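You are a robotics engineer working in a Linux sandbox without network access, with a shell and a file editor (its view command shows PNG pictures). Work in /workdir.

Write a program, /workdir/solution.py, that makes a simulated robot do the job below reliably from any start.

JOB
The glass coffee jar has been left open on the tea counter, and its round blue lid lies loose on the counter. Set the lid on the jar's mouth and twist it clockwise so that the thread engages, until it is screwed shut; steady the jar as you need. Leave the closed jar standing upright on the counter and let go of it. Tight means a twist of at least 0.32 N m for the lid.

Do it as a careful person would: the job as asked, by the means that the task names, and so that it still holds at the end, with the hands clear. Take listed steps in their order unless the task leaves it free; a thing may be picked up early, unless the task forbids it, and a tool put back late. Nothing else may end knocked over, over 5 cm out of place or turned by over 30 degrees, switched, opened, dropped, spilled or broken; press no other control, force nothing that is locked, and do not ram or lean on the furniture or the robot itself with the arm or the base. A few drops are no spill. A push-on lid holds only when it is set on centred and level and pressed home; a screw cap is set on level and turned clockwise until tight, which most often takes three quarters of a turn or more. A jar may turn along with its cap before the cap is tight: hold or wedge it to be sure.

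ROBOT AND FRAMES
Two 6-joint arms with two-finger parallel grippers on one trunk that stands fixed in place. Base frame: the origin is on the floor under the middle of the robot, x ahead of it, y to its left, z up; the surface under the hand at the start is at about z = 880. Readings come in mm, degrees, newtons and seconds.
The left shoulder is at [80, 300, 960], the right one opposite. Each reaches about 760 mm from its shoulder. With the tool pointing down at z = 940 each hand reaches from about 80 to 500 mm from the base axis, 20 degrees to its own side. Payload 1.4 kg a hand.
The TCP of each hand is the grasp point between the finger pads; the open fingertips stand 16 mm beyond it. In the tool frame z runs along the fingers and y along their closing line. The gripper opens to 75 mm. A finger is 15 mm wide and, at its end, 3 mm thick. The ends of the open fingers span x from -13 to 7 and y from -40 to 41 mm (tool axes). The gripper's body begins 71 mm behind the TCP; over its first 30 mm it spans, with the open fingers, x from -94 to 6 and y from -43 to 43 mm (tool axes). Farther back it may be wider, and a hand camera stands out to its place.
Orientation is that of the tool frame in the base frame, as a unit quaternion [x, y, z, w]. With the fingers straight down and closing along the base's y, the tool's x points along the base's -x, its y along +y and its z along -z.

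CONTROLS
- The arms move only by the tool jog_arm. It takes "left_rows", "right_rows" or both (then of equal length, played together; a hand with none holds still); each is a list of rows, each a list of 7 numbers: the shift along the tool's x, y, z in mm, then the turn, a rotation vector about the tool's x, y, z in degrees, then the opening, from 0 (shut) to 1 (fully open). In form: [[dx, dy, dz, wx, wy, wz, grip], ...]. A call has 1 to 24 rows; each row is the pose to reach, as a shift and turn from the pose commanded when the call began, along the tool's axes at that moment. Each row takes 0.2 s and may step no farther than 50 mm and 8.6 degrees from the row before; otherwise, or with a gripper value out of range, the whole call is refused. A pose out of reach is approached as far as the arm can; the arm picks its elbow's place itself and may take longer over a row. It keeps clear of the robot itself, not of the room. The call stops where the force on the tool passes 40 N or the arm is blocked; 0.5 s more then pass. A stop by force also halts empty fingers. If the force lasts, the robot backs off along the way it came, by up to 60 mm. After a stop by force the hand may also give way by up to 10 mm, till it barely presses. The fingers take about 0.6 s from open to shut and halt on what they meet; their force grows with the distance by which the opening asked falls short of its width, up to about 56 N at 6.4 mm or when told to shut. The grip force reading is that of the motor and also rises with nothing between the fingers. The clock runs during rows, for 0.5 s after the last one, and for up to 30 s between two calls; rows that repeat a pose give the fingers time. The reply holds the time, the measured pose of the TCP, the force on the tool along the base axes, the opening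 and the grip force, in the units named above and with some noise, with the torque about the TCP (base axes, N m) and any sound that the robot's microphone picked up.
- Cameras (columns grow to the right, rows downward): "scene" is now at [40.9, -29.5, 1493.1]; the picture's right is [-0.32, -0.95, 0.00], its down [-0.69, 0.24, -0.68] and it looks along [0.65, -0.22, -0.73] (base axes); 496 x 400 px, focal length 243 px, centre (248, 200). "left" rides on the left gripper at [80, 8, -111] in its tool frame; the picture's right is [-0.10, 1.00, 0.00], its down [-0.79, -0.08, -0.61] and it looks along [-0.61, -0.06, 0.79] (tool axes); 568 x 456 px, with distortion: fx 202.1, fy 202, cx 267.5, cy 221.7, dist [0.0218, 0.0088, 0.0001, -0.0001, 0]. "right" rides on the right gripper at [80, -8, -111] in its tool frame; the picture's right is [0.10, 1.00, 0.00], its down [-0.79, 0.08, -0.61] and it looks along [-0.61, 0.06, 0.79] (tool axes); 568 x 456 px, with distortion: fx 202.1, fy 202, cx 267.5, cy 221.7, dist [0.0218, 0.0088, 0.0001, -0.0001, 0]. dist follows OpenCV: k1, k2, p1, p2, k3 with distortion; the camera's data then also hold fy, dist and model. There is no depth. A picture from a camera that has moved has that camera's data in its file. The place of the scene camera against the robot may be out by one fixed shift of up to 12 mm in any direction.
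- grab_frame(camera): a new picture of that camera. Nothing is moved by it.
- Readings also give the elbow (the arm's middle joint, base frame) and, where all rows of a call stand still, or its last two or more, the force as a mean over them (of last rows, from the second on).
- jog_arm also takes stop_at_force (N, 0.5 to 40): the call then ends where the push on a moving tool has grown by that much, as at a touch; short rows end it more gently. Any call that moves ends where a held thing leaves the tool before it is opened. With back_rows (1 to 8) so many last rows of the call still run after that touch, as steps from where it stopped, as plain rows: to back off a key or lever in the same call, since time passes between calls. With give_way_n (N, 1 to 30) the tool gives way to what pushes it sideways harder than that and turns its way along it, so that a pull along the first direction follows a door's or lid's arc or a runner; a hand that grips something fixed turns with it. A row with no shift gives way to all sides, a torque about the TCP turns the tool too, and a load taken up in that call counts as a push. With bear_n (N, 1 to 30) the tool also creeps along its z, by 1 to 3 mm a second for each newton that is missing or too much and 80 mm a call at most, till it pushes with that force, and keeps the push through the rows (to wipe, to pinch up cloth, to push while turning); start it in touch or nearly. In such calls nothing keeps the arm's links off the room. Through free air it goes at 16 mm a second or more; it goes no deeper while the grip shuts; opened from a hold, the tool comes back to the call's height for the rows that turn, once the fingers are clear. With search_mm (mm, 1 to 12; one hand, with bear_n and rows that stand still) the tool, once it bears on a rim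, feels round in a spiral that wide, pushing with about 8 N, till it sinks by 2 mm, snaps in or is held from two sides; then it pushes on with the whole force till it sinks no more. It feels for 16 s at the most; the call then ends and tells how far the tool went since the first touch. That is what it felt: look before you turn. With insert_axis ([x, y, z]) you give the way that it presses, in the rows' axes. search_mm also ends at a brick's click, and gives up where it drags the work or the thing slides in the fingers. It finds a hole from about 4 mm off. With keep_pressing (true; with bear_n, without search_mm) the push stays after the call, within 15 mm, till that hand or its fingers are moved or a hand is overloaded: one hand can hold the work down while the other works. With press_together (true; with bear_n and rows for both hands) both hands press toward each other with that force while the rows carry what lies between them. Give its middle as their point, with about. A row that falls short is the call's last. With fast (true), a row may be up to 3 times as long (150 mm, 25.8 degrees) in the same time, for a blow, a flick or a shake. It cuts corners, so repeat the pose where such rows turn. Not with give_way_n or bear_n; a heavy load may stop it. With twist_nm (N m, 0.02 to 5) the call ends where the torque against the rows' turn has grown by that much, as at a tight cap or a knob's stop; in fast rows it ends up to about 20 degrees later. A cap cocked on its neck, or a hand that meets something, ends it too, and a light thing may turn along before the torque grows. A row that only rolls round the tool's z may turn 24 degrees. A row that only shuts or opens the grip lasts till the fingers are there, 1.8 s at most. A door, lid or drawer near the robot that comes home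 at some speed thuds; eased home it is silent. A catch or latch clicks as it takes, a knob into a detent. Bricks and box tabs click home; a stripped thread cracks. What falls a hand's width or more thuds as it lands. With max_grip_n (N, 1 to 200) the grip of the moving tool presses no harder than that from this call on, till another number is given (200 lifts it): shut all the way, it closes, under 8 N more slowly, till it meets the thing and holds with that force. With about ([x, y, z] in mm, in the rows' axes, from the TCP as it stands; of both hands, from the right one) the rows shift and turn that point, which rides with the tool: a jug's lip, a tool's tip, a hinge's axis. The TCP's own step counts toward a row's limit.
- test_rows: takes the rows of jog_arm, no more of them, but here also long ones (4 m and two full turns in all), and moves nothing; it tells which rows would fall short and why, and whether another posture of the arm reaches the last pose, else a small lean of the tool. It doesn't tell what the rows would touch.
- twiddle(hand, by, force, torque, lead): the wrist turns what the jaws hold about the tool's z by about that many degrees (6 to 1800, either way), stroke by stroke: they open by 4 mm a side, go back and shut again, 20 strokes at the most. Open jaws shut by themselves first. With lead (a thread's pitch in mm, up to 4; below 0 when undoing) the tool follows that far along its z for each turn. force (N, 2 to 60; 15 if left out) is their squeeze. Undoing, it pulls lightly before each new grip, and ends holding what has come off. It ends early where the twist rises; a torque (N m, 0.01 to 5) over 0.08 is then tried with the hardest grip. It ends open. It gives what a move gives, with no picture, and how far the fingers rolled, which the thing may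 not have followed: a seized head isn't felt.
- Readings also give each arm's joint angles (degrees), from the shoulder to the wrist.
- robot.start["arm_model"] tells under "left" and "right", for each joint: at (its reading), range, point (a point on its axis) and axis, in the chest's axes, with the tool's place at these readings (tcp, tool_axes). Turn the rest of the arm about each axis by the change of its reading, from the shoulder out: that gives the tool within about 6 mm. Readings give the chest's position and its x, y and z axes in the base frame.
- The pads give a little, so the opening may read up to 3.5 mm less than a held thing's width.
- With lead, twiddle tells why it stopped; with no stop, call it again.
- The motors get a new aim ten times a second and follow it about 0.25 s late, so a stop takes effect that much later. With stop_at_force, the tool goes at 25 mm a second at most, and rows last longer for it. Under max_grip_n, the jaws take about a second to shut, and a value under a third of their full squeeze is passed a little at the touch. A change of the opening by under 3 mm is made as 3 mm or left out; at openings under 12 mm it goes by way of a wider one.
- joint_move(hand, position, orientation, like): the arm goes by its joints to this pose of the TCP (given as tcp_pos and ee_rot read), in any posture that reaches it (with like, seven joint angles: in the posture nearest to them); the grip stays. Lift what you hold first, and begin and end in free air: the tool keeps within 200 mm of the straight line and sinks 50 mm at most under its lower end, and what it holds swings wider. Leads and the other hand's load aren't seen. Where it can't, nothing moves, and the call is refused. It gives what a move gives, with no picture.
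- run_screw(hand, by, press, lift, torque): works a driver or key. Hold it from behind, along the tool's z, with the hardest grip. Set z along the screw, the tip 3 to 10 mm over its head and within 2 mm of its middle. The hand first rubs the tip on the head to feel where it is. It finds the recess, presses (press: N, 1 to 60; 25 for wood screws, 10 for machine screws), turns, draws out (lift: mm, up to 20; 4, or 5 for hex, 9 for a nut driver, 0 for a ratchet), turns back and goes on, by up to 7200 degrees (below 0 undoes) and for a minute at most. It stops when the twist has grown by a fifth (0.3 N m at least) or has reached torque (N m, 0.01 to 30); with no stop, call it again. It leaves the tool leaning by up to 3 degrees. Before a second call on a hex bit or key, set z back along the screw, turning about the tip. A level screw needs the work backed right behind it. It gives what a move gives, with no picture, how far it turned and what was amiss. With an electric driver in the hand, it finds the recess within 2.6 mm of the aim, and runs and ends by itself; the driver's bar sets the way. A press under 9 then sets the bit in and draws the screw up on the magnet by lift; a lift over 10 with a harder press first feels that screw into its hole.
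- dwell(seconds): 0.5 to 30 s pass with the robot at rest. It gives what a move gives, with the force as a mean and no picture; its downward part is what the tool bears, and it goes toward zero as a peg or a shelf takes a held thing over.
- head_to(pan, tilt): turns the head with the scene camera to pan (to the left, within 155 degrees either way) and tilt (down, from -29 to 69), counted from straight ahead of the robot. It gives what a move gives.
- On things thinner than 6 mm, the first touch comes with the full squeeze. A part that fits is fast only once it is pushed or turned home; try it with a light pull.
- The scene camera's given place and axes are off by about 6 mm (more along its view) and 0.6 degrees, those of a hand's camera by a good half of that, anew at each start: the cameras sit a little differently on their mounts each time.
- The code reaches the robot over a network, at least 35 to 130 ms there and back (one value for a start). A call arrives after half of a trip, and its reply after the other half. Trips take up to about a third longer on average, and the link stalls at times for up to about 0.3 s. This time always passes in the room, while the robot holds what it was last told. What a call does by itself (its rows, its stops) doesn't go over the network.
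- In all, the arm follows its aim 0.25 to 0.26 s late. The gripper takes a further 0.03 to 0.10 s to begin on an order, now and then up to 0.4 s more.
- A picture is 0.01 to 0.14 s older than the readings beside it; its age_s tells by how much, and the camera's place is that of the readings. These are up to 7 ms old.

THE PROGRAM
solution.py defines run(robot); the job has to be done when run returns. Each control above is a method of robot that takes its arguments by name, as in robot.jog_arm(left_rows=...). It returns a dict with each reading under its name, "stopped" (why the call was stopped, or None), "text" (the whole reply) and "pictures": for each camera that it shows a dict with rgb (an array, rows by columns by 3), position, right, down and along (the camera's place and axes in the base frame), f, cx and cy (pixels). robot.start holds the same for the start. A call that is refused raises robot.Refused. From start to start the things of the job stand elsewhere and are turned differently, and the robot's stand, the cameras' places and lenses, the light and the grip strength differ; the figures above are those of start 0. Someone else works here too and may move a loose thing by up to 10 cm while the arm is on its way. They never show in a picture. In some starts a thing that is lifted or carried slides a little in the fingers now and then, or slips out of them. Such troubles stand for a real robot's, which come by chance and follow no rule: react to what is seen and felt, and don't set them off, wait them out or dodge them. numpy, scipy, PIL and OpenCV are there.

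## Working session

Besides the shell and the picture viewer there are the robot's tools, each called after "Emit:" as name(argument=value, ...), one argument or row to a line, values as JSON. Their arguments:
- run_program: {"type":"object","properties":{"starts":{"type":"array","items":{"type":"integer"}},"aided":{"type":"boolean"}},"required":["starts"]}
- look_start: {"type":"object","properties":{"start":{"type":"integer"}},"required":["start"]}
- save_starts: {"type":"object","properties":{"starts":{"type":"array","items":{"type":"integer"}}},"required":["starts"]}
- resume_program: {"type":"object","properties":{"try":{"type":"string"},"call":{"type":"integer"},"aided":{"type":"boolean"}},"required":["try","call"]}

Start 0 reads:
time_s: 0.0
left_tcp_pos: [398.1, 299.6, 885.4]
left_ee_rot: [0.005, 1.0, 0.004, 0.004]
left_force: [0.3, 0.2, -0.6]
left_moment: [-0.05, -0.03, -0.03]
left_finger_gap: 75.0
left_gripper_force: 0.1
left_joint angles: [0.3, 26.6, 0.0, 93.3, 59.7, 90.4, -0.3]
left_elbow: [198.0, 298.8, 1196.0]
right_tcp_pos: [397.7, -297.1, 884.2]
right_ee_rot: [-0.004, 1.0, 0.004, 0.002]
right_force: [0.2, -0.5, 0.7]
right_moment: [0.02, 0.02, 0.02]
right_finger_gap: 75.0
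right_gripper_force: 0.1
right_joint angles: [0.3, 26.8, 0.0, 93.3, 59.7, 89.6, -0.2]
right_elbow: [198.9, -299.2, 1196.0]
chest position: [-0.0, 0.0, 960.1]
chest axes: [[1.0, 0.0, 0.0], [0.0, 1.0, 0.0], [0.0, 0.0, 1.0]]
head pan, tilt: [-18.8, 47.1]
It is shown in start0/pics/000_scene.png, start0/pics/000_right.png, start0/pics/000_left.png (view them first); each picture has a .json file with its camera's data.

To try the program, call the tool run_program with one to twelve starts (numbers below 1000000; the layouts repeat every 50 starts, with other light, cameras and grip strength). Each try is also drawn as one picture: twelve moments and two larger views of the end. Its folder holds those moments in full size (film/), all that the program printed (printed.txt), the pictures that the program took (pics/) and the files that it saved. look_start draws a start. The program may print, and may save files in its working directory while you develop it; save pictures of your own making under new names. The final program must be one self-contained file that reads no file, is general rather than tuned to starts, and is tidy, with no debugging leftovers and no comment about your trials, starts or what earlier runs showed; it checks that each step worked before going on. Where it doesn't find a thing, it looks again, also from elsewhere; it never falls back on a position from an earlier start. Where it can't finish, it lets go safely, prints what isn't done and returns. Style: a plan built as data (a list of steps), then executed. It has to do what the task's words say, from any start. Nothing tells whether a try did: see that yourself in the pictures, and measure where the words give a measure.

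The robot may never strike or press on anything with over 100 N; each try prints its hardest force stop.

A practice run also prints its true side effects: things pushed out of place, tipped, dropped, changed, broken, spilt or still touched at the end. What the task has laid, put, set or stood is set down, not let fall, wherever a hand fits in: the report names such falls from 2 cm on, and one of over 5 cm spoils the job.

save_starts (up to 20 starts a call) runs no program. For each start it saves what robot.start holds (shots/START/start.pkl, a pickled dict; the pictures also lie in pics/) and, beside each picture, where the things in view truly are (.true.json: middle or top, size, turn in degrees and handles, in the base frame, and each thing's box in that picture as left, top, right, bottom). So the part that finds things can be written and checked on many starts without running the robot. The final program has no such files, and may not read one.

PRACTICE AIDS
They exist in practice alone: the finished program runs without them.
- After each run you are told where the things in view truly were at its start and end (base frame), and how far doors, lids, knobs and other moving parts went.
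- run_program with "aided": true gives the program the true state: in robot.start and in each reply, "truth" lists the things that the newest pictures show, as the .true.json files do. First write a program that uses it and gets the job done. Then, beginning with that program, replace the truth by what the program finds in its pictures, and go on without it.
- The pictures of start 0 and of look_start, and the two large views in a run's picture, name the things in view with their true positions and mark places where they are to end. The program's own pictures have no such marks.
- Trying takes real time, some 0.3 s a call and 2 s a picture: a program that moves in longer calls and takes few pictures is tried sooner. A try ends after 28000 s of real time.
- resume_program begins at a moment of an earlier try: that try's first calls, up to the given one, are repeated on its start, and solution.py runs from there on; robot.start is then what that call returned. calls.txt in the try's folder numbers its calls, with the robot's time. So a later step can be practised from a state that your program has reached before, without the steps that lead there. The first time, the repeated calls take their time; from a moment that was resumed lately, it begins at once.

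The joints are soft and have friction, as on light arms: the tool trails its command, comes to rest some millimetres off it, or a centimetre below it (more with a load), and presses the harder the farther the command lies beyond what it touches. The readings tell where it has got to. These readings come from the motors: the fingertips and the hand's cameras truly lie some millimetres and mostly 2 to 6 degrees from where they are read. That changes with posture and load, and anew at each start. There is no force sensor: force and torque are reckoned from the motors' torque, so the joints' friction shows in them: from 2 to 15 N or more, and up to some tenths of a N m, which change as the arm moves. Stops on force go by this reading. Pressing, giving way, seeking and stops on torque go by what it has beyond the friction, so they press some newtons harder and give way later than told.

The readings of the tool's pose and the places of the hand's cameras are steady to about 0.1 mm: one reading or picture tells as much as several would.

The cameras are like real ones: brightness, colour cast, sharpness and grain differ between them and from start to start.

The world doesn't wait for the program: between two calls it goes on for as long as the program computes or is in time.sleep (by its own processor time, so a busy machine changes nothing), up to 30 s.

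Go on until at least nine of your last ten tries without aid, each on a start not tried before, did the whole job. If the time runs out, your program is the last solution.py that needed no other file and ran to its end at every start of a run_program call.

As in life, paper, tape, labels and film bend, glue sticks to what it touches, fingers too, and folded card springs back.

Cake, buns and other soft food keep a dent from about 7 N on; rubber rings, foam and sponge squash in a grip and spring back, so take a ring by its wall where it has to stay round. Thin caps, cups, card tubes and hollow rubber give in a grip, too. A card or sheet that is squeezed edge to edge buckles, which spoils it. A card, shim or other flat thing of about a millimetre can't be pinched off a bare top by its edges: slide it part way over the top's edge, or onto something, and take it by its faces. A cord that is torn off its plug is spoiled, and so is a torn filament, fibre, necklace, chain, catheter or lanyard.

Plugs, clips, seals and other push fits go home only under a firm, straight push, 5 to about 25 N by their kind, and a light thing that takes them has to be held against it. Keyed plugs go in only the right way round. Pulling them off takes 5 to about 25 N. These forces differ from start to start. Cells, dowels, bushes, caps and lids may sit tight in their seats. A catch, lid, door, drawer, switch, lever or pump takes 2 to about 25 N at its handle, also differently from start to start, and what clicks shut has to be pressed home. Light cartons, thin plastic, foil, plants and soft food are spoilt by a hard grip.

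```bash
cd /workdir; ls -laR . | head -50; cat start0/pics/*.json; nproc; python3 -c "import cv2, scipy, numpy; print(cv2.__version__, scipy.__version__, numpy.__version__)"
```

```text
.:
total 16
drwxr-xr-x  4 agent agent 4096 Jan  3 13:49 .
drwxr-xr-x 22 root  root  4096 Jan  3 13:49 ..
drwxr-xr-x  2 agent agent 4096 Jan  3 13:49 pics
drwxr-xr-x  3 agent agent 4096 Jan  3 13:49 start0

./pics:
total 8
drwxr-xr-x 2 agent agent 4096 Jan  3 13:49 .
drwxr-xr-x 4 agent agent 4096 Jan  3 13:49 ..

./start0:
total 12
drwxr-xr-x 3 agent agent 4096 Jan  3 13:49 .
drwxr-xr-x 4 agent agent 4096 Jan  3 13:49 ..
drwxr-xr-x 2 agent agent 4096 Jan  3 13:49 pics

./start0/pics:
total 976
drwxr-xr-x 2 agent agent   4096 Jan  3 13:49 .
drwxr-xr-x 3 agent agent   4096 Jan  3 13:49 ..
-rw-r--r-- 1 agent agent    274 Jan  1  1970 000_left.json
-rw-r--r-- 1 agent agent 344681 Jan  1  1970 000_left.png
-rw-r--r-- 1 agent agent    271 Jan  1  1970 000_right.json
-rw-r--r-- 1 agent agent 313384 Jan  1  1970 000_right.png
-rw-r--r-- 1 agent agent    194 Jan  1  1970 000_scene.json
-rw-r--r-- 1 agent agent 312043 Jan  1  1970 000_scene.png
{"position": [316.8, 307.1, 995.5], "right": [0.1101, 0.9939, 0.0095], "down": [0.7812, -0.0925, 0.6175], "along": [0.6145, -0.0605, -0.7865], "f": 202.1, "cx": 267.5, "cy": 221.7, "fy": 202.0, "dist": [0.0218, 0.0088, 0.0001, -0.0001, 0], "model": "radial", "age_s": 0.027}{"position": [316.7, -307.2, 995.4], "right": [-0.105, 0.9944, 0.0076], "down": [0.7841, 0.078, 0.6157], "along": [0.6117, 0.0705, -0.7879], "f": 202.1, "cx": 267.5, "cy": 221.7, "fy": 202.0, "dist": [0.0218, 0.0088, 0.0001, -0.0001, 0], "model": "radial", "age_s": 0.05}{"position": [40.9, -29.5, 1493.1], "right": [-0.3215, -0.9469, 0.0], "down": [-0.6932, 0.2353, -0.6813], "along": [0.6451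, -0.219, -0.732], "f": 242.6, "cx": 248.0, "cy": 200.0, "age_s": 0.038}2
4.12.0 1.16.1 2.3.5
```

View /workdir/start0/pics/000_scene.png

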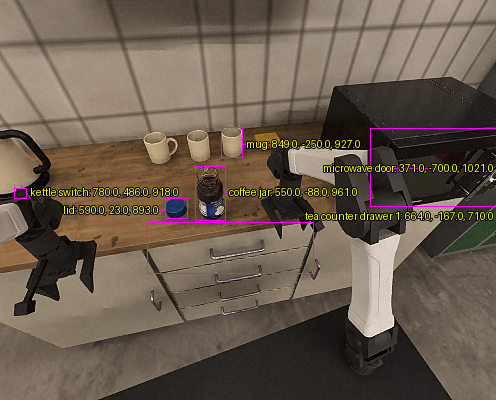

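View /workdir/start0/pics/000_right.png

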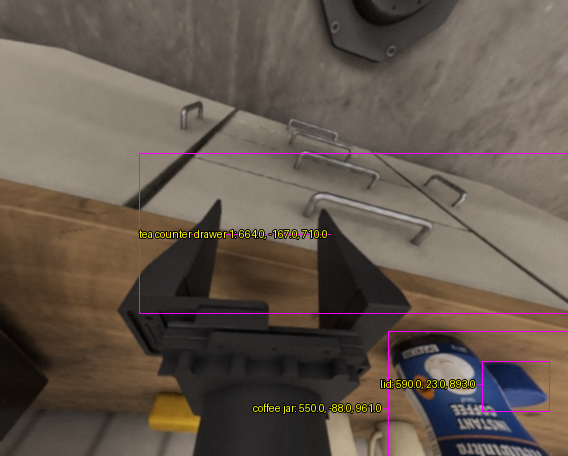

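View /workdir/start0/pics/000_left.png

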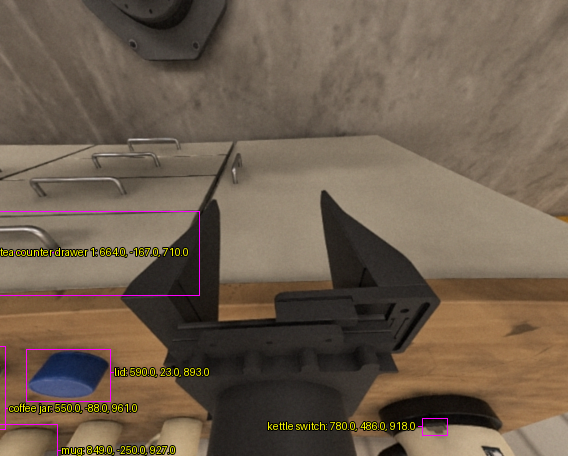

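Emit:
save_starts(
  starts=[0,1,2,3,4,5,6,7,8,9,10,11,12,13,14,15,16,17,18,19],
)

```text
shots/0: start.pkl, pics/000_scene.true.json, pics/000_right.true.json, pics/000_left.true.json
shots/1: start.pkl, pics/000_scene.true.json, pics/000_right.true.json, pics/000_left.true.json
shots/2: start.pkl, pics/000_scene.true.json, pics/000_right.true.json, pics/000_left.true.json
shots/3: start.pkl, pics/000_scene.true.json, pics/000_right.true.json, pics/000_left.true.json
shots/4: start.pkl, pics/000_scene.true.json, pics/000_right.true.json, pics/000_left.true.json
shots/5: start.pkl, pics/000_scene.true.json, pics/000_right.true.json, pics/000_left.true.json
shots/6: start.pkl, pics/000_scene.true.json, pics/000_right.true.json, pics/000_left.true.json
shots/7: start.pkl, pics/000_scene.true.json, pics/000_right.true.json, pics/000_left.true.json
shots/8: start.pkl, pics/000_scene.true.json, pics/000_right.true.json, pics/000_left.true.json
shots/9: start.pkl, pics/000_scene.true.json, pics/000_right.true.json, pics/000_left.true.json
shots/10: start.pkl, pics/000_scene.true.json, pics/000_right.true.json, pics/000_left.true.json
shots/11: start.pkl, pics/000_scene.true.json, pics/000_right.true.json, pics/000_left.true.json
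shots/12: start.pkl, pics/000_scene.true.json, pics/000_right.true.json, pics/000_left.true.json
shots/13: start.pkl, pics/000_scene.true.json, pics/000_right.true.json, pics/000_left.true.json
shots/14: start.pkl, pics/000_scene.true.json, pics/000_right.true.json, pics/000_left.true.json
shots/15: start.pkl, pics/000_scene.true.json, pics/000_right.true.json, pics/000_left.true.json
shots/16: start.pkl, pics/000_scene.true.json, pics/000_right.true.json, pics/000_left.true.json
shots/17: start.pkl, pics/000_scene.true.json, pics/000_right.true.json, pics/000_left.true.json
shots/18: start.pkl, pics/000_scene.true.json, pics/000_right.true.json, pics/000_left.true.json
shots/19: start.pkl, pics/000_scene.true.json, pics/000_right.true.json, pics/000_left.true.json
```

```bash
cd /workdir; ls shots/0 shots/0/pics; cat shots/0/pics/000_scene.true.json; echo; python3 -c "
import pickle
d=pickle.load(open('shots/0/start.pkl','rb'))
for k,v in d.items():
    if k=='pictures':
        for c,p in v.items(): print(c,{kk:(vv if kk!='rgb' else vv.shape) for kk,vv in p.items()})
    else: print(k,':',v)
"
```

```text
shots/0:
pics
start.pkl

shots/0/pics:
000_left.json
000_left.png
000_left.true.json
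000_right.json
000_right.png
000_right.true.json
000_scene.json
000_scene.png
000_scene.true.json
{"time_s": 0.0, "things": [{"name": "coffee jar", "centre": [550.0, -88.0, 961.0], "size": [80.0, 80.0, 163.0], "yaw": -63.0, "tilt": 0, "foot_top_z": [880.0, 1043.0], "box": [195, 166, 225, 220]}, {"name": "lid", "centre": [590.0, 23.0, 893.0], "size": [66.0, 65.0, 26.0], "yaw": -7.0, "tilt": 0, "foot_top_z": [880.0, 906.0], "box": [165, 198, 187, 218]}, {"name": "tea counter drawer 1", "centre": [664.0, -167.0, 710.0], "handles": [[446.0, -141.0, 752.0]], "moves": "slides", "axis": [-0.99, 0.12, 0.0], "now": 0.0, "shut_open": [0.0, 391.0], "box": [147, 222, 313, 273]}, {"name": "microwave door", "centre": [371.0, -700.0, 1021.0], "handles": [[302.0, -838.0, 1021.0]], "moves": "turns", "axis": [0.0, 0.0, -1.0], "pivot": [377.0, -528.0, 1015.0], "now": 0.0, "shut_open": [0.0, 100.0], "box": [370, 128, 496, 206]}, {"name": "kettle switch", "centre": [780.0, 486.0, 918.0], "handles": [[776.0, 484.0, 922.0]], "moves": "turns", "axis": [0.39, -0.92, 0.0], "pivot": [816.0, 501.0, 918.0], "now": 0.0, "shut_open": [0.0, 14.0], "box": [14, 188, 26, 198]}, {"name": "mug", "centre": [849.0, -250.0, 927.0], "size": [116.0, 78.0, 95.0], "yaw": -42.0, "tilt": 0, "foot_top_z": [880.0, 975.0], "handles": [[890.0, -286.0, 935.0]], "box": [221, 127, 242, 157]}]}
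stopped : None
text : time_s: 0.0
left_tcp_pos: [398.1, 299.6, 885.4]
left_ee_rot: [0.005, 1.0, 0.004, 0.004]
left_force: [0.3, 0.2, -0.6]
left_moment: [-0.05, -0.03, -0.03]
left_finger_gap: 75.0
left_gripper_force: 0.1
left_joint angles: [0.3, 26.6, 0.0, 93.3, 59.7, 90.4, -0.3]
left_elbow: [198.0, 298.8, 1196.0]
right_tcp_pos: [397.7, -297.1, 884.2]
right_ee_rot: [-0.004, 1.0, 0.004, 0.002]
right_force: [0.2, -0.5, 0.7]
right_moment: [0.02, 0.02, 0.02]
right_finger_gap: 75.0
right_gripper_force: 0.1
right_joint angles: [0.3, 26.8, 0.0, 93.3, 59.7, 89.6, -0.2]
right_elbow: [198.9, -299.2, 1196.0]
chest position: [-0.0, 0.0, 960.1]
chest axes: [[1.0, 0.0, 0.0], [0.0, 1.0, 0.0], [0.0, 0.0, 1.0]]
head pan, tilt: [-18.8, 47.1]
time_s : 0.0
left_tcp_pos : [398.1, 299.6, 885.4]
left_ee_rot : [0.005, 1.0, 0.004, 0.004]
left_force : [0.3, 0.2, -0.6]
left_moment : [-0.05, -0.03, -0.03]
left_finger_gap : 75.0
left_gripper_force : 0.1
left_joint angles : [0.3, 26.6, 0.0, 93.3, 59.7, 90.4, -0.3]
left_elbow : [198.0, 298.8, 1196.0]
right_tcp_pos : [397.7, -297.1, 884.2]
right_ee_rot : [-0.004, 1.0, 0.004, 0.002]
right_force : [0.2, -0.5, 0.7]
right_moment : [0.02, 0.02, 0.02]
right_finger_gap : 75.0
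right_gripper_force : 0.1
right_joint angles : [0.3, 26.8, 0.0, 93.3, 59.7, 89.6, -0.2]
right_elbow : [198.9, -299.2, 1196.0]
chest position : [-0.0, 0.0, 960.1]
chest axes : [[1.0, 0.0, 0.0], [0.0, 1.0, 0.0], [0.0, 0.0, 1.0]]
head pan, tilt : [-18.8, 47.1]
scene {'position': array([  40.9,  -29.5, 1493.1]), 'right': array([-0.3215, -0.9469,  0.    ]), 'down': array([-0.6932,  0.2353, -0.6813]), 'along': array([ 0.6451, -0.219 , -0.732 ]), 'f': 242.6, 'cx': 248.0, 'cy': 200.0, 'age_s': 0.038, 'rgb': (400, 496, 3)}
right {'position': array([ 316.7, -307.2,  995.4]), 'right': array([-0.105 ,  0.9944,  0.0076]), 'down': array([0.7841, 0.078 , 0.6157]), 'along': array([ 0.6117,  0.0705, -0.7879]), 'f': 202.1, 'cx': 267.5, 'cy': 221.7, 'fy': 202.0, 'dist': array([ 0.0218,  0.0088,  0.0001, -0.0001,  0.    ]), 'model': 'radial', 'age_s': 0.05, 'rgb': (456, 568, 3)}
left {'position': array([316.8, 307.1, 995.5]), 'right': array([0.1101, 0.9939, 0.0095]), 'down': array([ 0.7812, -0.0925,  0.6175]), 'along': array([ 0.6145, -0.0605, -0.7865]), 'f': 202.1, 'cx': 267.5, 'cy': 221.7, 'fy': 202.0, 'dist': array([ 0.0218,  0.0088,  0.0001, -0.0001,  0.    ]), 'model': 'radial', 'age_s': 0.027, 'rgb': (456, 568, 3)}
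arm_model : {'left': {'at': [0.33, 26.59, 0.0, 93.33, 59.68, 90.42, -0.31], 'range': [[-148.0, 173.0], [-88.0, 118.0], [0.0, 0.0], [2.0, 175.0], [-88.0, 88.0], [2.0, 178.0], [-118.0, 118.0]], 'point': [[60.0, 300.0, -40.9], [80.0, 299.9, 0.0], [80.0, 299.9, 0.0], [198.2, 299.2, 236.1], [440.4, 297.8, 165.9], [480.5, 297.6, 92.2], [441.2, 298.1, 56.6]], 'axis': [[0.0, 0.0, -1.0], [0.0057, 1.0, 0.0], [0.0, 0.0, 0.0], [0.0057, 1.0, 0.0], [0.0057, 1.0, 0.0], [1.0, -0.0057, 0.007], [-0.007, -0.0072, 1.0]], 'slides': [False, False, False, False, False, False, False], 'tcp': [398.1, 299.5, -74.7], 'tool_axes': [[-0.9999, 0.0112, -0.007], [0.0112, 0.9999, 0.0073], [0.007, 0.0072, -1.0]]}, 'right': {'at': [0.31, 26.77, 0.0, 93.35, 59.69, 89.61, -0.2], 'range': [[-148.0, 173.0], [-88.0, 118.0], [0.0, 0.0], [2.0, 175.0], [-88.0, 88.0], [2.0, 178.0], [-118.0, 118.0]], 'point': [[60.0, -300.0, -40.9], [80.0, -299.9, 0.0], [80.0, -299.9, 0.0], [198.9, -299.2, 235.7], [440.9, -297.9, 164.6], [480.7, -297.7, 90.8], [441.3, -297.7, 55.3]], 'axis': [[0.0, 0.0, 1.0], [-0.0054, 1.0, 0.0], [0.0, 0.0, 0.0], [-0.0054, 1.0, 0.0], [-0.0054, 1.0, 0.0], [-1.0, -0.0054, -0.0032], [0.0032, 0.0068, -1.0]], 'slides': [False, False, False, False, False, False, False], 'tcp': [397.7, -297.2, -75.8], 'tool_axes': [[-1.0, -0.0089, -0.0032], [-0.009, 0.9999, 0.0068], [0.0032, 0.0068, -1.0]]}}
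```

Emit:
save_starts(
  starts=[20,21,22,23,24,25,26,27,28,29,30,31,32,33,34,35,36,37,38,39],
)

```text
shots/20: start.pkl, pics/000_scene.true.json, pics/000_right.true.json, pics/000_left.true.json
shots/21: start.pkl, pics/000_scene.true.json, pics/000_right.true.json, pics/000_left.true.json
shots/22: start.pkl, pics/000_scene.true.json, pics/000_right.true.json, pics/000_left.true.json
shots/23: start.pkl, pics/000_scene.true.json, pics/000_right.true.json, pics/000_left.true.json
shots/24: start.pkl, pics/000_scene.true.json, pics/000_right.true.json, pics/000_left.true.json
shots/25: start.pkl, pics/000_scene.true.json, pics/000_right.true.json, pics/000_left.true.json
shots/26: start.pkl, pics/000_scene.true.json, pics/000_right.true.json, pics/000_left.true.json
shots/27: start.pkl, pics/000_scene.true.json, pics/000_right.true.json, pics/000_left.true.json
shots/28: start.pkl, pics/000_scene.true.json, pics/000_right.true.json, pics/000_left.true.json
shots/29: start.pkl, pics/000_scene.true.json, pics/000_right.true.json, pics/000_left.true.json
shots/30: start.pkl, pics/000_scene.true.json, pics/000_right.true.json, pics/000_left.true.json
shots/31: start.pkl, pics/000_scene.true.json, pics/000_right.true.json, pics/000_left.true.json
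shots/32: start.pkl, pics/000_scene.true.json, pics/000_right.true.json, pics/000_left.true.json
shots/33: start.pkl, pics/000_scene.true.json, pics/000_right.true.json, pics/000_left.true.json
shots/34: start.pkl, pics/000_scene.true.json, pics/000_right.true.json, pics/000_left.true.json
shots/35: start.pkl, pics/000_scene.true.json, pics/000_right.true.json, pics/000_left.true.json
shots/36: start.pkl, pics/000_scene.true.json, pics/000_right.true.json, pics/000_left.true.json
shots/37: start.pkl, pics/000_scene.true.json, pics/000_right.true.json, pics/000_left.true.json
shots/38: start.pkl, pics/000_scene.true.json, pics/000_right.true.json, pics/000_left.true.json
shots/39: start.pkl, pics/000_scene.true.json, pics/000_right.true.json, pics/000_left.true.json
```

```bash
cd /workdir; cat > /workdir/lst.py <<'E'
import pickle, json, glob, sys
for s in sorted(int(p.split('/')[1]) for p in glob.glob('shots/*/start.pkl')):
    d=pickle.load(open(f'shots/{s}/start.pkl','rb'))
    t=json.load(open(f'shots/{s}/pics/000_scene.true.json'))['things']
    o={x['name']:x for x in t}
    j=o.get('coffee jar',{});l=o.get('lid',{})
    print(s,'jar',j.get('centre'),j.get('size'),j.get('foot_top_z'),j.get('yaw'),'lid',l.get('centre'),l.get('size'),l.get('tilt'),'head',d['head pan, tilt'],'L',d['left_tcp_pos'],'R',d['right_tcp_pos'], 'ax',o.get('tea counter drawer 1',{}).get('axis'), o.get('tea counter drawer 1',{}).get('handles'))
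E
python3 lst.py
```

```text
0 jar [550.0, -88.0, 961.0] [80.0, 80.0, 163.0] [880.0, 1043.0] -63.0 lid [590.0, 23.0, 893.0] [66.0, 65.0, 26.0] 0 head [-18.8, 47.1] L [398.1, 299.6, 885.4] R [397.7, -297.1, 884.2] ax [-0.99, 0.12, 0.0] [[446.0, -141.0, 752.0]]
1 jar [588.0, -52.0, 961.0] [80.0, 80.0, 163.0] [880.0, 1043.0] -170.0 lid [640.0, 64.0, 893.0] [66.0, 65.0, 26.0] 0 head [-8.2, 32.5] L [397.4, 300.0, 884.9] R [399.1, -300.8, 885.4] ax [-1.0, 0.06, 0.0] [[506.0, -109.0, 752.0]]
2 jar [595.0, -164.0, 961.0] [80.0, 80.0, 163.0] [880.0, 1043.0] 165.0 lid [626.0, 117.0, 893.0] [66.0, 65.0, 26.0] 0 head [-19.5, 53.8] L [397.9, 297.3, 886.8] R [397.8, -299.4, 885.6] ax [-1.0, -0.04, 0.0] [[509.0, -68.0, 752.0]]
3 jar [553.0, -98.0, 961.0] [80.0, 80.0, 163.0] [880.0, 1043.0] 47.0 lid [594.0, 19.0, 893.0] [66.0, 65.0, 26.0] 0 head [8.4, 45.1] L [396.1, 301.7, 886.7] R [398.0, -297.1, 884.0] ax [-1.0, 0.07, 0.0] [[458.0, -152.0, 752.0]]
4 jar [570.0, -154.0, 961.0] [80.0, 80.0, 163.0] [880.0, 1043.0] 14.0 lid [592.0, 127.0, 893.0] [66.0, 65.0, 26.0] 0 head [-6.2, 46.5] L [397.8, 299.6, 885.3] R [399.4, -297.0, 884.4] ax [-1.0, -0.06, 0.0] [[479.0, -60.0, 752.0]]
5 jar [600.0, -22.0, 961.0] [80.0, 80.0, 163.0] [880.0, 1043.0] 7.0 lid [632.0, 125.0, 893.0] [66.0, 65.0, 26.0] 0 head [-8.2, 41.5] L [397.3, 303.4, 884.8] R [393.0, -297.5, 884.1] ax [-1.0, -0.01, 0.0] [[509.0, -56.0, 752.0]]
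6 jar [500.0, -96.0, 961.0] [80.0, 80.0, 163.0] [880.0, 1043.0] -30.0 lid [552.0, 63.0, 893.0] [66.0, 65.0, 26.0] 0 head [-10.4, 40.3] L [397.3, 299.8, 894.1] R [400.7, -301.6, 889.9] ax [-1.0, -0.01, 0.0] [[431.0, -118.0, 752.0]]
7 jar [535.0, -28.0, 961.0] [80.0, 80.0, 163.0] [880.0, 1043.0] -122.0 lid [561.0, 141.0, 893.0] [66.0, 65.0, 26.0] 0 head [7.2, 47.8] L [399.7, 302.9, 884.9] R [397.2, -296.7, 884.6] ax [-0.99, -0.11, 0.0] [[457.0, -52.0, 752.0]]
8 jar [508.0, -269.0, 961.0] [80.0, 80.0, 163.0] [880.0, 1043.0] -159.0 lid [596.0, 17.0, 893.0] [66.0, 65.0, 26.0] 0 head [-15.2, 42.9] L [397.3, 297.0, 885.0] R [303.7, -301.0, 884.1] ax [-0.99, 0.1, 0.0] [[454.0, -150.0, 752.0]]
9 jar [579.0, -143.0, 961.0] [80.0, 80.0, 163.0] [880.0, 1043.0] -166.0 lid [565.0, 110.0, 893.0] [66.0, 65.0, 26.0] 0 head [6.9, 50.2] L [392.9, 300.1, 891.9] R [399.5, -300.8, 885.0] ax [-0.99, -0.12, 0.0] [[463.0, -84.0, 752.0]]
10 jar [595.0, -130.0, 961.0] [80.0, 80.0, 163.0] [880.0, 1043.0] 88.0 lid [617.0, 76.0, 893.0] [66.0, 65.0, 26.0] 0 head [-12.5, 43.5] L [397.5, 300.8, 884.8] R [395.5, -297.3, 883.8] ax [-1.0, -0.01, 0.0] [[495.0, -105.0, 752.0]]
11 jar [614.0, -175.0, 961.0] [80.0, 80.0, 163.0] [880.0, 1043.0] -46.0 lid [643.0, 120.0, 893.0] [66.0, 65.0, 26.0] 0 head [-14.1, 33.8] L [397.6, 296.3, 885.1] R [397.7, -302.5, 884.2] ax None None
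12 jar [563.0, 37.0, 961.0] [80.0, 80.0, 163.0] [880.0, 1043.0] -65.0 lid [581.0, 135.0, 893.0] [66.0, 65.0, 26.0] 0 head [-12.7, 46.0] L [397.8, 297.3, 887.6] R [395.2, -298.2, 885.7] ax [-1.0, -0.06, 0.0] [[467.0, -51.0, 752.0]]
13 jar [541.0, -28.0, 961.0] [80.0, 80.0, 163.0] [880.0, 1043.0] 104.0 lid [550.0, 109.0, 893.0] [66.0, 65.0, 26.0] 0 head [2.4, 46.7] L [393.2, 299.0, 890.8] R [397.7, -297.6, 884.4] ax [-1.0, -0.06, 0.0] [[436.0, -77.0, 752.0]]
14 jar [606.0, -12.0, 961.0] [80.0, 80.0, 163.0] [880.0, 1043.0] -167.0 lid [633.0, 144.0, 893.0] [66.0, 65.0, 26.0] 0 head [15.2, 51.2] L [397.2, 303.0, 885.5] R [399.1, -297.5, 884.5] ax None None
15 jar [544.0, -80.0, 961.0] [80.0, 80.0, 163.0] [880.0, 1043.0] 62.0 lid [558.0, 103.0, 893.0] [66.0, 65.0, 26.0] 0 head [-5.3, 43.2] L [398.1, 299.0, 885.0] R [396.1, -302.8, 884.1] ax [-1.0, -0.02, 0.0] [[436.0, -79.0, 752.0]]
16 jar [504.0, -66.0, 961.0] [80.0, 80.0, 163.0] [880.0, 1043.0] -161.0 lid [576.0, 55.0, 893.0] [66.0, 65.0, 26.0] 0 head [11.8, 60.8] L [392.6, 300.9, 888.8] R [398.7, -298.5, 884.6] ax [-1.0, -0.01, 0.0] [[453.0, -126.0, 752.0]]
17 jar [574.0, -222.0, 961.0] [80.0, 80.0, 163.0] [880.0, 1043.0] -68.0 lid [618.0, 84.0, 893.0] [66.0, 65.0, 26.0] 0 head [-5.4, 40.6] L [397.4, 297.3, 885.7] R [396.3, -302.1, 884.4] ax [-1.0, -0.07, 0.0] [[507.0, -104.0, 752.0]]
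18 jar [538.0, -126.0, 961.0] [80.0, 80.0, 163.0] [880.0, 1043.0] 134.0 lid [582.0, 51.0, 893.0] [66.0, 65.0, 26.0] 0 head [-11.1, 39.5] L [397.2, 301.8, 885.7] R [397.1, -299.8, 884.5] ax [-1.0, -0.01, 0.0] [[459.0, -131.0, 752.0]]
19 jar [573.0, -142.0, 961.0] [80.0, 80.0, 163.0] [880.0, 1043.0] 150.0 lid [597.0, 126.0, 893.0] [66.0, 65.0, 26.0] 0 head [-15.7, 41.8] L [397.9, 300.9, 885.0] R [398.2, -298.3, 883.9] ax [-1.0, -0.08, 0.0] [[488.0, -63.0, 752.0]]
20 jar [576.0, 17.0, 961.0] [80.0, 80.0, 163.0] [880.0, 1043.0] -33.0 lid [597.0, 151.0, 893.0] [66.0, 65.0, 26.0] 0 head [-11.8, 36.3] L [396.7, 303.0, 885.9] R [392.9, -303.0, 884.1] ax None None
21 jar [573.0, -95.0, 961.0] [80.0, 80.0, 163.0] [880.0, 1043.0] -157.0 lid [648.0, 9.0, 893.0] [66.0, 65.0, 26.0] 0 head [-4.1, 35.6] L [396.6, 297.6, 886.3] R [396.9, -300.4, 885.2] ax [-0.99, 0.11, 0.0] [[505.0, -156.0, 752.0]]
22 jar [499.0, -17.0, 961.0] [80.0, 80.0, 163.0] [880.0, 1043.0] 43.0 lid [571.0, 95.0, 893.0] [66.0, 65.0, 26.0] 0 head [-4.0, 46.1] L [397.1, 302.3, 885.1] R [396.7, -299.9, 884.4] ax [-1.0, 0.04, 0.0] [[440.0, -79.0, 752.0]]
23 jar [563.0, -51.0, 961.0] [80.0, 80.0, 163.0] [880.0, 1043.0] -59.0 lid [611.0, 150.0, 893.0] [66.0, 65.0, 26.0] 0 head [9.2, 50.9] L [397.2, 301.0, 885.5] R [398.9, -297.0, 884.1] ax None None
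24 jar [568.0, 31.0, 961.0] [80.0, 80.0, 163.0] [880.0, 1043.0] -130.0 lid [588.0, 149.0, 893.0] [66.0, 65.0, 26.0] 0 head [17.5, 40.2] L [397.9, 300.4, 886.0] R [397.6, -298.2, 884.2] ax [-0.99, -0.11, 0.0] [[485.0, -43.0, 752.0]]
25 jar [534.0, -153.0, 961.0] [80.0, 80.0, 163.0] [880.0, 1043.0] -38.0 lid [592.0, 67.0, 893.0] [66.0, 65.0, 26.0] 0 head [4.3, 42.6] L [397.8, 299.7, 885.0] R [396.1, -297.1, 884.1] ax [-1.0, -0.03, 0.0] [[474.0, -116.0, 752.0]]
26 jar [578.0, -157.0, 961.0] [80.0, 80.0, 163.0] [880.0, 1043.0] 65.0 lid [615.0, 36.0, 893.0] [66.0, 65.0, 26.0] 0 head [-1.6, 37.6] L [398.1, 301.3, 885.5] R [397.1, -300.4, 884.5] ax [-1.0, -0.01, 0.0] [[492.0, -144.0, 752.0]]
27 jar [540.0, -92.0, 961.0] [80.0, 80.0, 163.0] [880.0, 1043.0] -12.0 lid [568.0, 12.0, 893.0] [66.0, 65.0, 26.0] 0 head [-2.8, 48.2] L [395.9, 301.9, 890.0] R [394.4, -297.0, 884.1] ax [-1.0, 0.06, 0.0] [[434.0, -160.0, 752.0]]
28 jar [550.0, -101.0, 961.0] [80.0, 80.0, 163.0] [880.0, 1043.0] -107.0 lid [597.0, 101.0, 893.0] [66.0, 65.0, 26.0] 0 head [4.3, 37.8] L [395.7, 302.5, 887.1] R [393.7, -297.2, 885.0] ax [-1.0, 0.05, 0.0] [[465.0, -73.0, 752.0]]
29 jar [549.0, -243.0, 961.0] [80.0, 80.0, 163.0] [880.0, 1043.0] 39.0 lid [560.0, 65.0, 893.0] [66.0, 65.0, 26.0] 0 head [-23.1, 47.8] L [398.8, 303.1, 885.1] R [305.8, -297.9, 884.3] ax [-1.0, -0.05, 0.0] [[446.0, -122.0, 752.0]]
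30 jar [528.0, -141.0, 961.0] [80.0, 80.0, 163.0] [880.0, 1043.0] -64.0 lid [573.0, 88.0, 893.0] [66.0, 65.0, 26.0] 0 head [-3.9, 43.6] L [397.4, 300.2, 885.1] R [396.9, -300.3, 884.6] ax [-1.0, 0.07, 0.0] [[437.0, -82.0, 752.0]]
31 jar [548.0, -144.0, 961.0] [80.0, 80.0, 163.0] [880.0, 1043.0] -121.0 lid [595.0, 46.0, 893.0] [66.0, 65.0, 26.0] 0 head [-19.2, 45.1] L [397.2, 300.8, 884.1] R [396.8, -300.4, 884.5] ax [-1.0, 0.08, 0.0] [[458.0, -124.0, 752.0]]
32 jar [595.0, -58.0, 961.0] [80.0, 80.0, 163.0] [880.0, 1043.0] -62.0 lid [617.0, 78.0, 893.0] [66.0, 65.0, 26.0] 0 head [-8.1, 45.0] L [396.6, 300.1, 884.8] R [396.7, -300.8, 884.8] ax [-1.0, 0.02, 0.0] [[489.0, -99.0, 752.0]]
33 jar [585.0, -254.0, 961.0] [80.0, 80.0, 163.0] [880.0, 1043.0] -124.0 lid [639.0, 25.0, 893.0] [66.0, 65.0, 26.0] 0 head [0.3, 47.7] L [397.0, 300.7, 885.5] R [397.5, -303.2, 884.5] ax [-0.99, 0.12, 0.0] [[494.0, -140.0, 752.0]]
34 jar [561.0, -192.0, 961.0] [80.0, 80.0, 163.0] [880.0, 1043.0] 29.0 lid [626.0, -4.0, 893.0] [66.0, 65.0, 26.0] 0 head [-23.9, 45.3] L [397.7, 302.9, 884.9] R [395.8, -300.4, 883.8] ax [-0.99, 0.11, 0.0] [[484.0, -170.0, 752.0]]
35 jar [585.0, -44.0, 961.0] [80.0, 80.0, 163.0] [880.0, 1043.0] 112.0 lid [618.0, 85.0, 893.0] [66.0, 65.0, 26.0] 0 head [-4.3, 51.2] L [397.4, 299.5, 885.2] R [396.5, -302.7, 884.4] ax [-1.0, -0.08, 0.0] [[508.0, -104.0, 752.0]]
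36 jar [484.0, -130.0, 961.0] [80.0, 80.0, 163.0] [880.0, 1043.0] -94.0 lid [568.0, 73.0, 893.0] [66.0, 65.0, 26.0] 0 head [-15.0, 57.3] L [397.1, 299.8, 886.7] R [398.6, -300.3, 885.6] ax [-1.0, 0.08, 0.0] [[430.0, -96.0, 752.0]]
37 jar [548.0, -157.0, 961.0] [80.0, 80.0, 163.0] [880.0, 1043.0] 162.0 lid [645.0, 60.0, 893.0] [66.0, 65.0, 26.0] 0 head [-8.9, 47.4] L [399.2, 303.2, 884.6] R [396.6, -297.7, 882.6] ax [-0.99, 0.11, 0.0] [[502.0, -106.0, 752.0]]
38 jar [565.0, -37.0, 961.0] [80.0, 80.0, 163.0] [880.0, 1043.0] -52.0 lid [592.0, 129.0, 893.0] [66.0, 65.0, 26.0] 0 head [4.5, 35.4] L [397.5, 299.1, 885.2] R [397.5, -297.3, 884.4] ax [-0.99, -0.11, 0.0] [[488.0, -63.0, 752.0]]
39 jar [500.0, -8.0, 961.0] [80.0, 80.0, 163.0] [880.0, 1043.0] -106.0 lid [568.0, 81.0, 893.0] [66.0, 65.0, 26.0] 0 head [13.2, 39.9] L [399.1, 300.7, 885.3] R [396.2, -297.2, 884.1] ax [-1.0, 0.06, 0.0] [[434.0, -91.0, 752.0]]
```

```bash
cd /workdir; mkdir -p my; python3 -c "
import pickle, numpy as np, cv2
ims=[]
for s in [0,1,2,6,8,11,12,16,20,29,33,36]:
    d=pickle.load(open(f'shots/{s}/start.pkl','rb'))
    im=d['pictures']['scene']['rgb'].copy()
    cv2.putText(im,str(s),(5,20),0,0.7,(255,255,0),2)
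    ims.append(im)
m=np.vstack([np.hstack(ims[i*4:i*4+4]) for i in range(3)])
cv2.imwrite('my/m.png',m[:,:,::-1])
d=pickle.load(open(f'shots/0/start.pkl','rb'))
im=d['pictures']['scene']['rgb'][140:240,140:260]
cv2.imwrite('my/z.png',cv2.resize(im,None,fx=8,fy=8,interpolation=cv2.INTER_CUBIC)[:,:,::-1])
"
```

```text
(no output)
```

View /workdir/my/m.png

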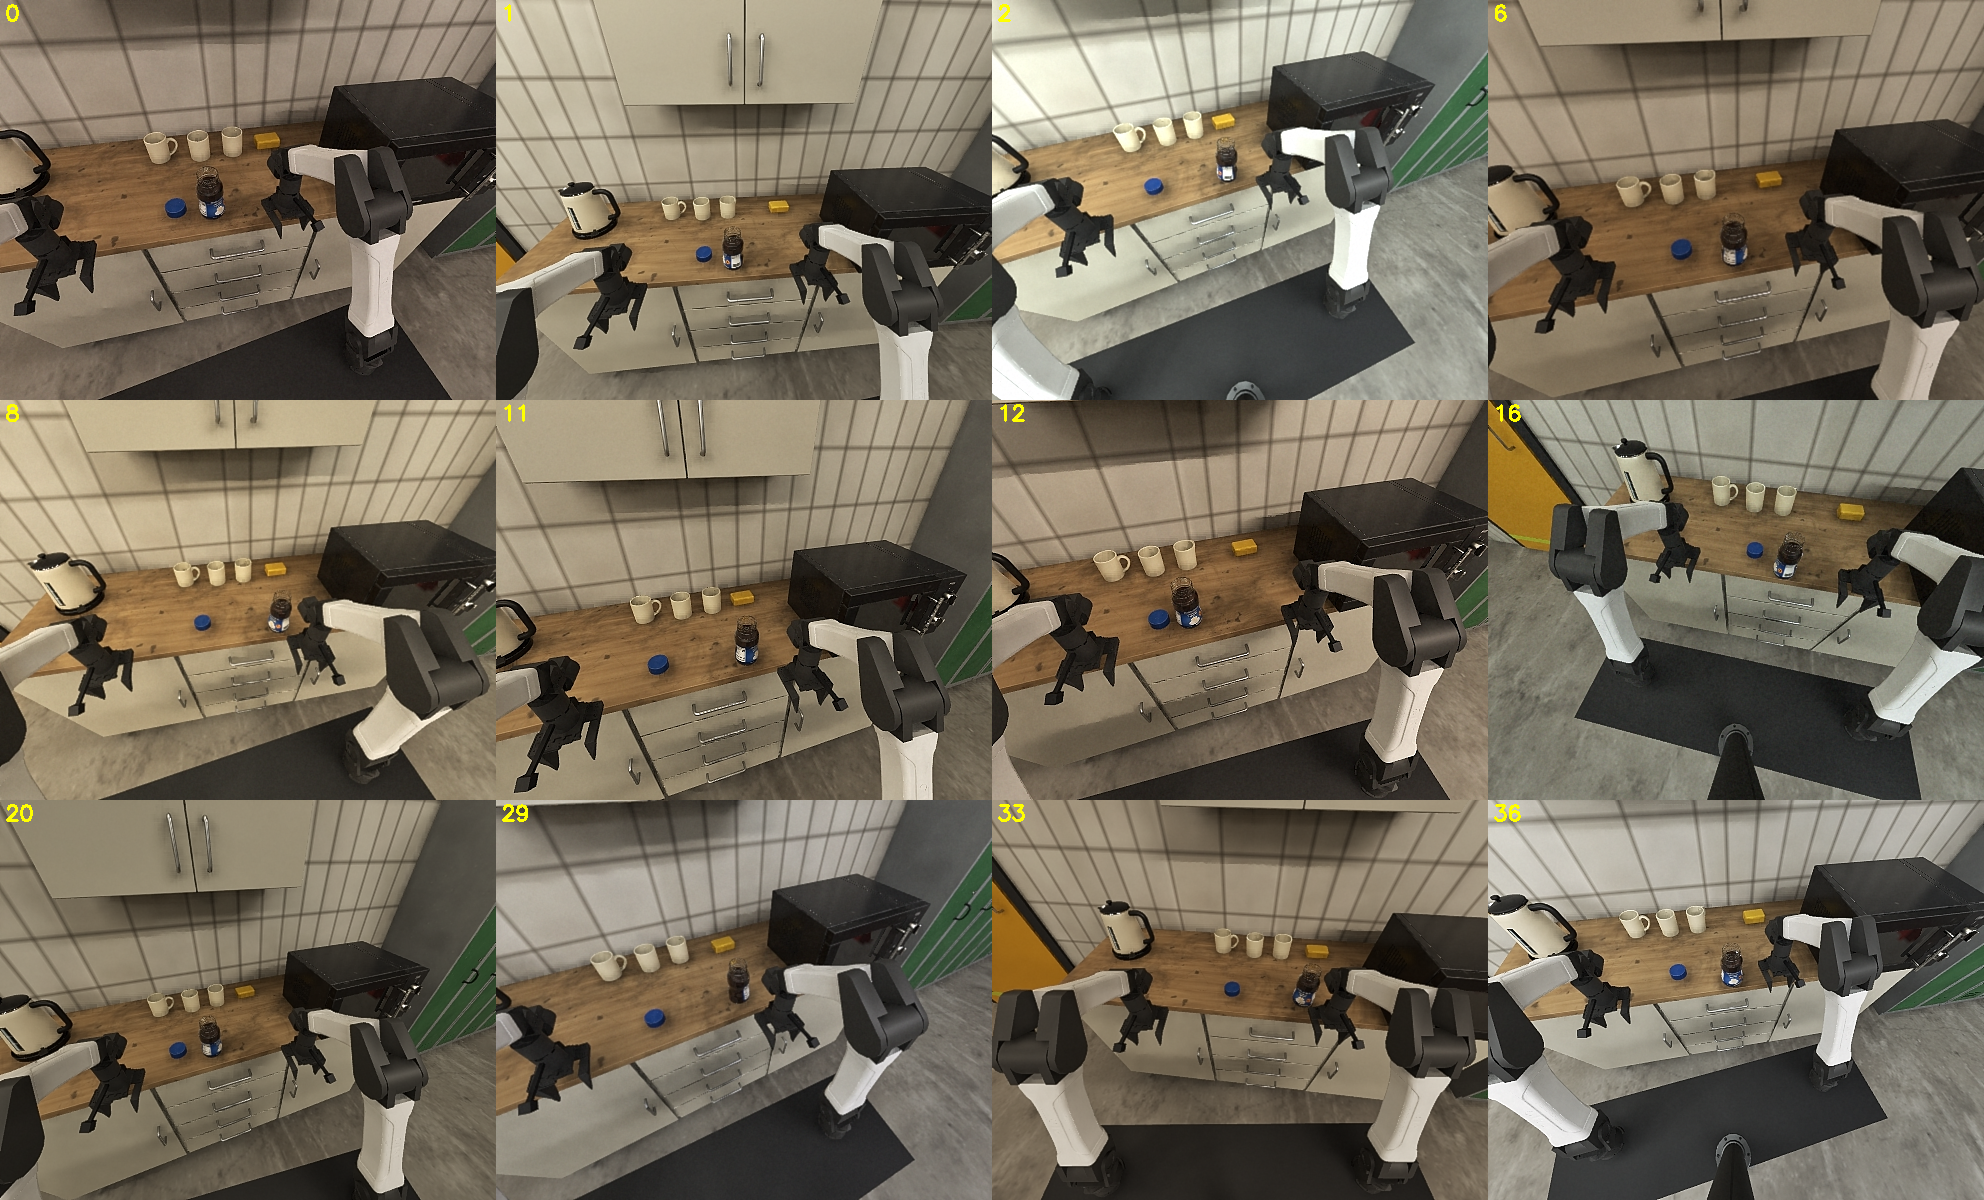

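View /workdir/my/z.png

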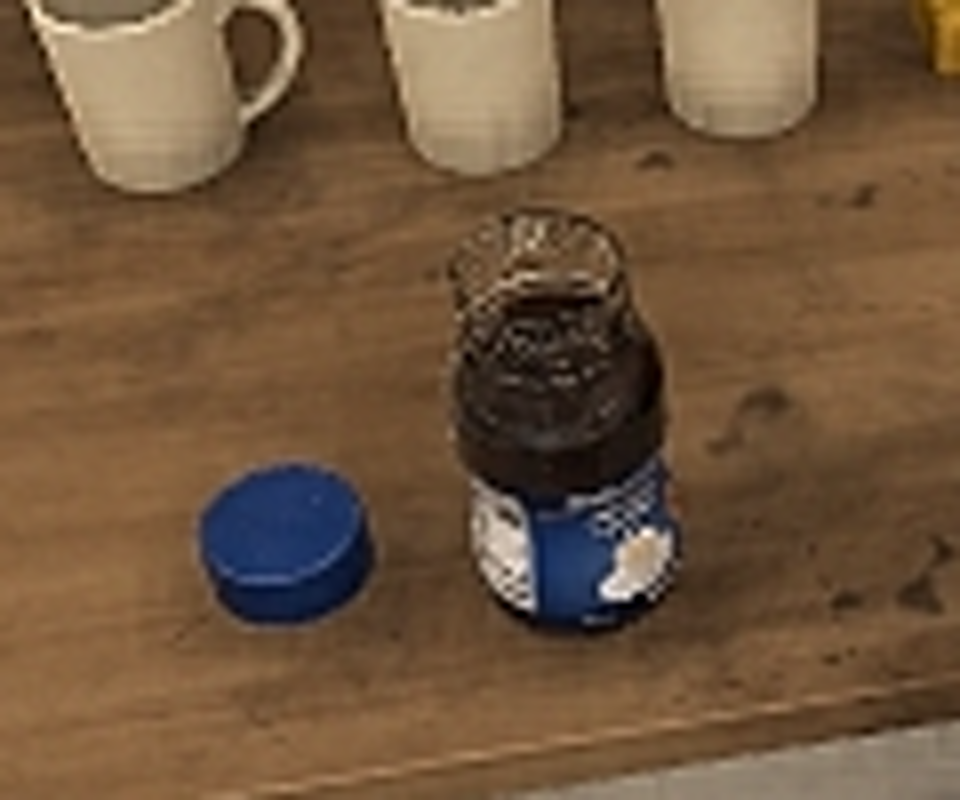

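```bash
cd /workdir; cat > kin.py <<'E'
import numpy as np, pickle
from scipy.spatial.transform import Rotation as Rot
def fk(m,q,chest=np.array([0,0,960.1])):
    R=np.eye(3);t=np.zeros(3);pts=[]
    for a0,p,ax,qq in zip(m['at'],m['point'],m['axis'],q):
        p=np.array(p);ax=np.array(ax)
        pts.append(R@p+t+chest)
        if not ax.any(): continue
        r=Rot.from_rotvec(ax/np.linalg.norm(ax)*np.radians(qq-a0)).as_matrix()
        t=R@(p-r@p)+t;R=R@r
    return R@np.array(m['tcp'])+t+chest,R@np.array(m['tool_axes']).T,pts
if __name__=='__main__':
    np.set_printoptions(precision=2,suppress=True)
    for s in (0,8):
      d=pickle.load(open(f'shots/{s}/start.pkl','rb'))
      for h in('left','right'):
        m=d['arm_model'][h]
        print(h,m['range'])
        print(Rot.from_quat(d[h+'_ee_rot']).as_matrix(), np.array(m['tool_axes']).T)
        for q in ([0,0,0,90,0,90,0],[0,90,0,0,0,90,0]):
            p,R,pts=fk(m,q);print(q,p,R,np.array(pts),sep='\n')
E
python3 kin.py | head -90
```

```text
left [[-148.0, 173.0], [-88.0, 118.0], [0.0, 0.0], [2.0, 175.0], [-88.0, 88.0], [2.0, 178.0], [-118.0, 118.0]]
[[-1.    0.01  0.01]
 [ 0.01  1.    0.01]
 [-0.01  0.01 -1.  ]] [[-1.    0.01  0.01]
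 [ 0.01  1.    0.01]
 [-0.01  0.01 -1.  ]]
[0, 0, 0, 90, 0, 90, 0]
[ 565.26  300.   1240.11]
[[ 0.  0.  1.]
 [ 0.  1. -0.]
 [-1.  0. -0.]]
[[  60.    300.    919.2 ]
 [  80.    300.02  960.1 ]
 [  80.    300.02  960.1 ]
 [  80.02  299.99 1224.14]
 [ 324.96  299.98 1284.1 ]
 [ 398.94  300.02 1323.69]
 [ 434.26  300.04 1284.14]]
[0, 90, 0, 0, 0, 90, 0]
[829.28 300.02 976.06]
[[ 0.  0.  1.]
 [ 0.  1. -0.]
 [-1.  0. -0.]]
[[  60.    300.    919.2 ]
 [  80.    300.02  960.1 ]
 [  80.    300.02  960.1 ]
 [ 344.04  300.    960.08]
 [ 588.97  300.   1020.04]
 [ 662.95  300.03 1059.63]
 [ 698.28  300.05 1020.08]]
right [[-148.0, 173.0], [-88.0, 118.0], [0.0, 0.0], [2.0, 175.0], [-88.0, 88.0], [2.0, 178.0], [-118.0, 118.0]]
[[-1.   -0.01  0.  ]
 [-0.01  1.    0.01]
 [-0.    0.01 -1.  ]] [[-1.   -0.01  0.  ]
 [-0.01  1.    0.01]
 [-0.    0.01 -1.  ]]
[0, 0, 0, 90, 0, 90, 0]
[ 565.26 -300.01 1240.04]
[[-0.  0.  1.]
 [-0.  1. -0.]
 [-1. -0. -0.]]
[[  60.   -300.    919.2 ]
 [  80.   -300.01  960.1 ]
 [  80.   -300.01  960.1 ]
 [  80.   -299.95 1224.09]
 [ 325.   -299.96 1284.03]
 [ 398.93 -299.98 1323.59]
 [ 434.3  -300.   1284.07]]
[0, 90, 0, 0, 0, 90, 0]
[ 829.26 -300.01  976.05]
[[-0.  0.  1.]
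 [-0.  1. -0.]
 [-1. -0. -0.]]
[[  60.   -300.    919.2 ]
 [  80.   -300.01  960.1 ]
 [  80.   -300.01  960.1 ]
 [ 343.99 -299.95  960.1 ]
 [ 589.   -299.96 1020.04]
 [ 662.93 -299.98 1059.6 ]
 [ 698.3  -300.01 1020.08]]
left [[-148.0, 173.0], [-88.0, 118.0], [0.0, 0.0], [2.0, 175.0], [-88.0, 88.0], [2.0, 178.0], [-118.0, 118.0]]
[[-1.    0.01  0.  ]
 [ 0.01  1.   -0.01]
 [-0.   -0.01 -1.  ]] [[-1.    0.01  0.  ]
 [ 0.01  1.   -0.01]
 [-0.   -0.01 -1.  ]]
[0, 0, 0, 90, 0, 90, 0]
[ 565.28  299.98 1240.18]
[[ 0.  0.  1.]
 [-0.  1. -0.]
 [-1. -0.  0.]]
[[  60.    300.    919.2 ]
 [  80.    300.    960.1 ]
 [  80.    300.    960.1 ]
 [  79.96  299.98 1224.09]
 [ 324.95  299.96 1284.1 ]
 [ 398.92  299.96 1323.67]
 [ 434.25  299.97 1284.11]]
[0, 90, 0, 0, 0, 90, 0]
[829.3  299.97 976.23]
[[ 0.  0.  1.]
 [-0.  1. -0.]
 [-1. -0.  0.]]
[[  60.    300.    919.2 ]
 [  80.    300.    960.1 ]
 [  80.    300.    960.1 ]
 [ 343.99  299.97  960.14]
 [ 588.98  299.96 1020.14]
 [ 662.95  299.95 1059.71]
 [ 698.28  299.97 1020.15]]
```

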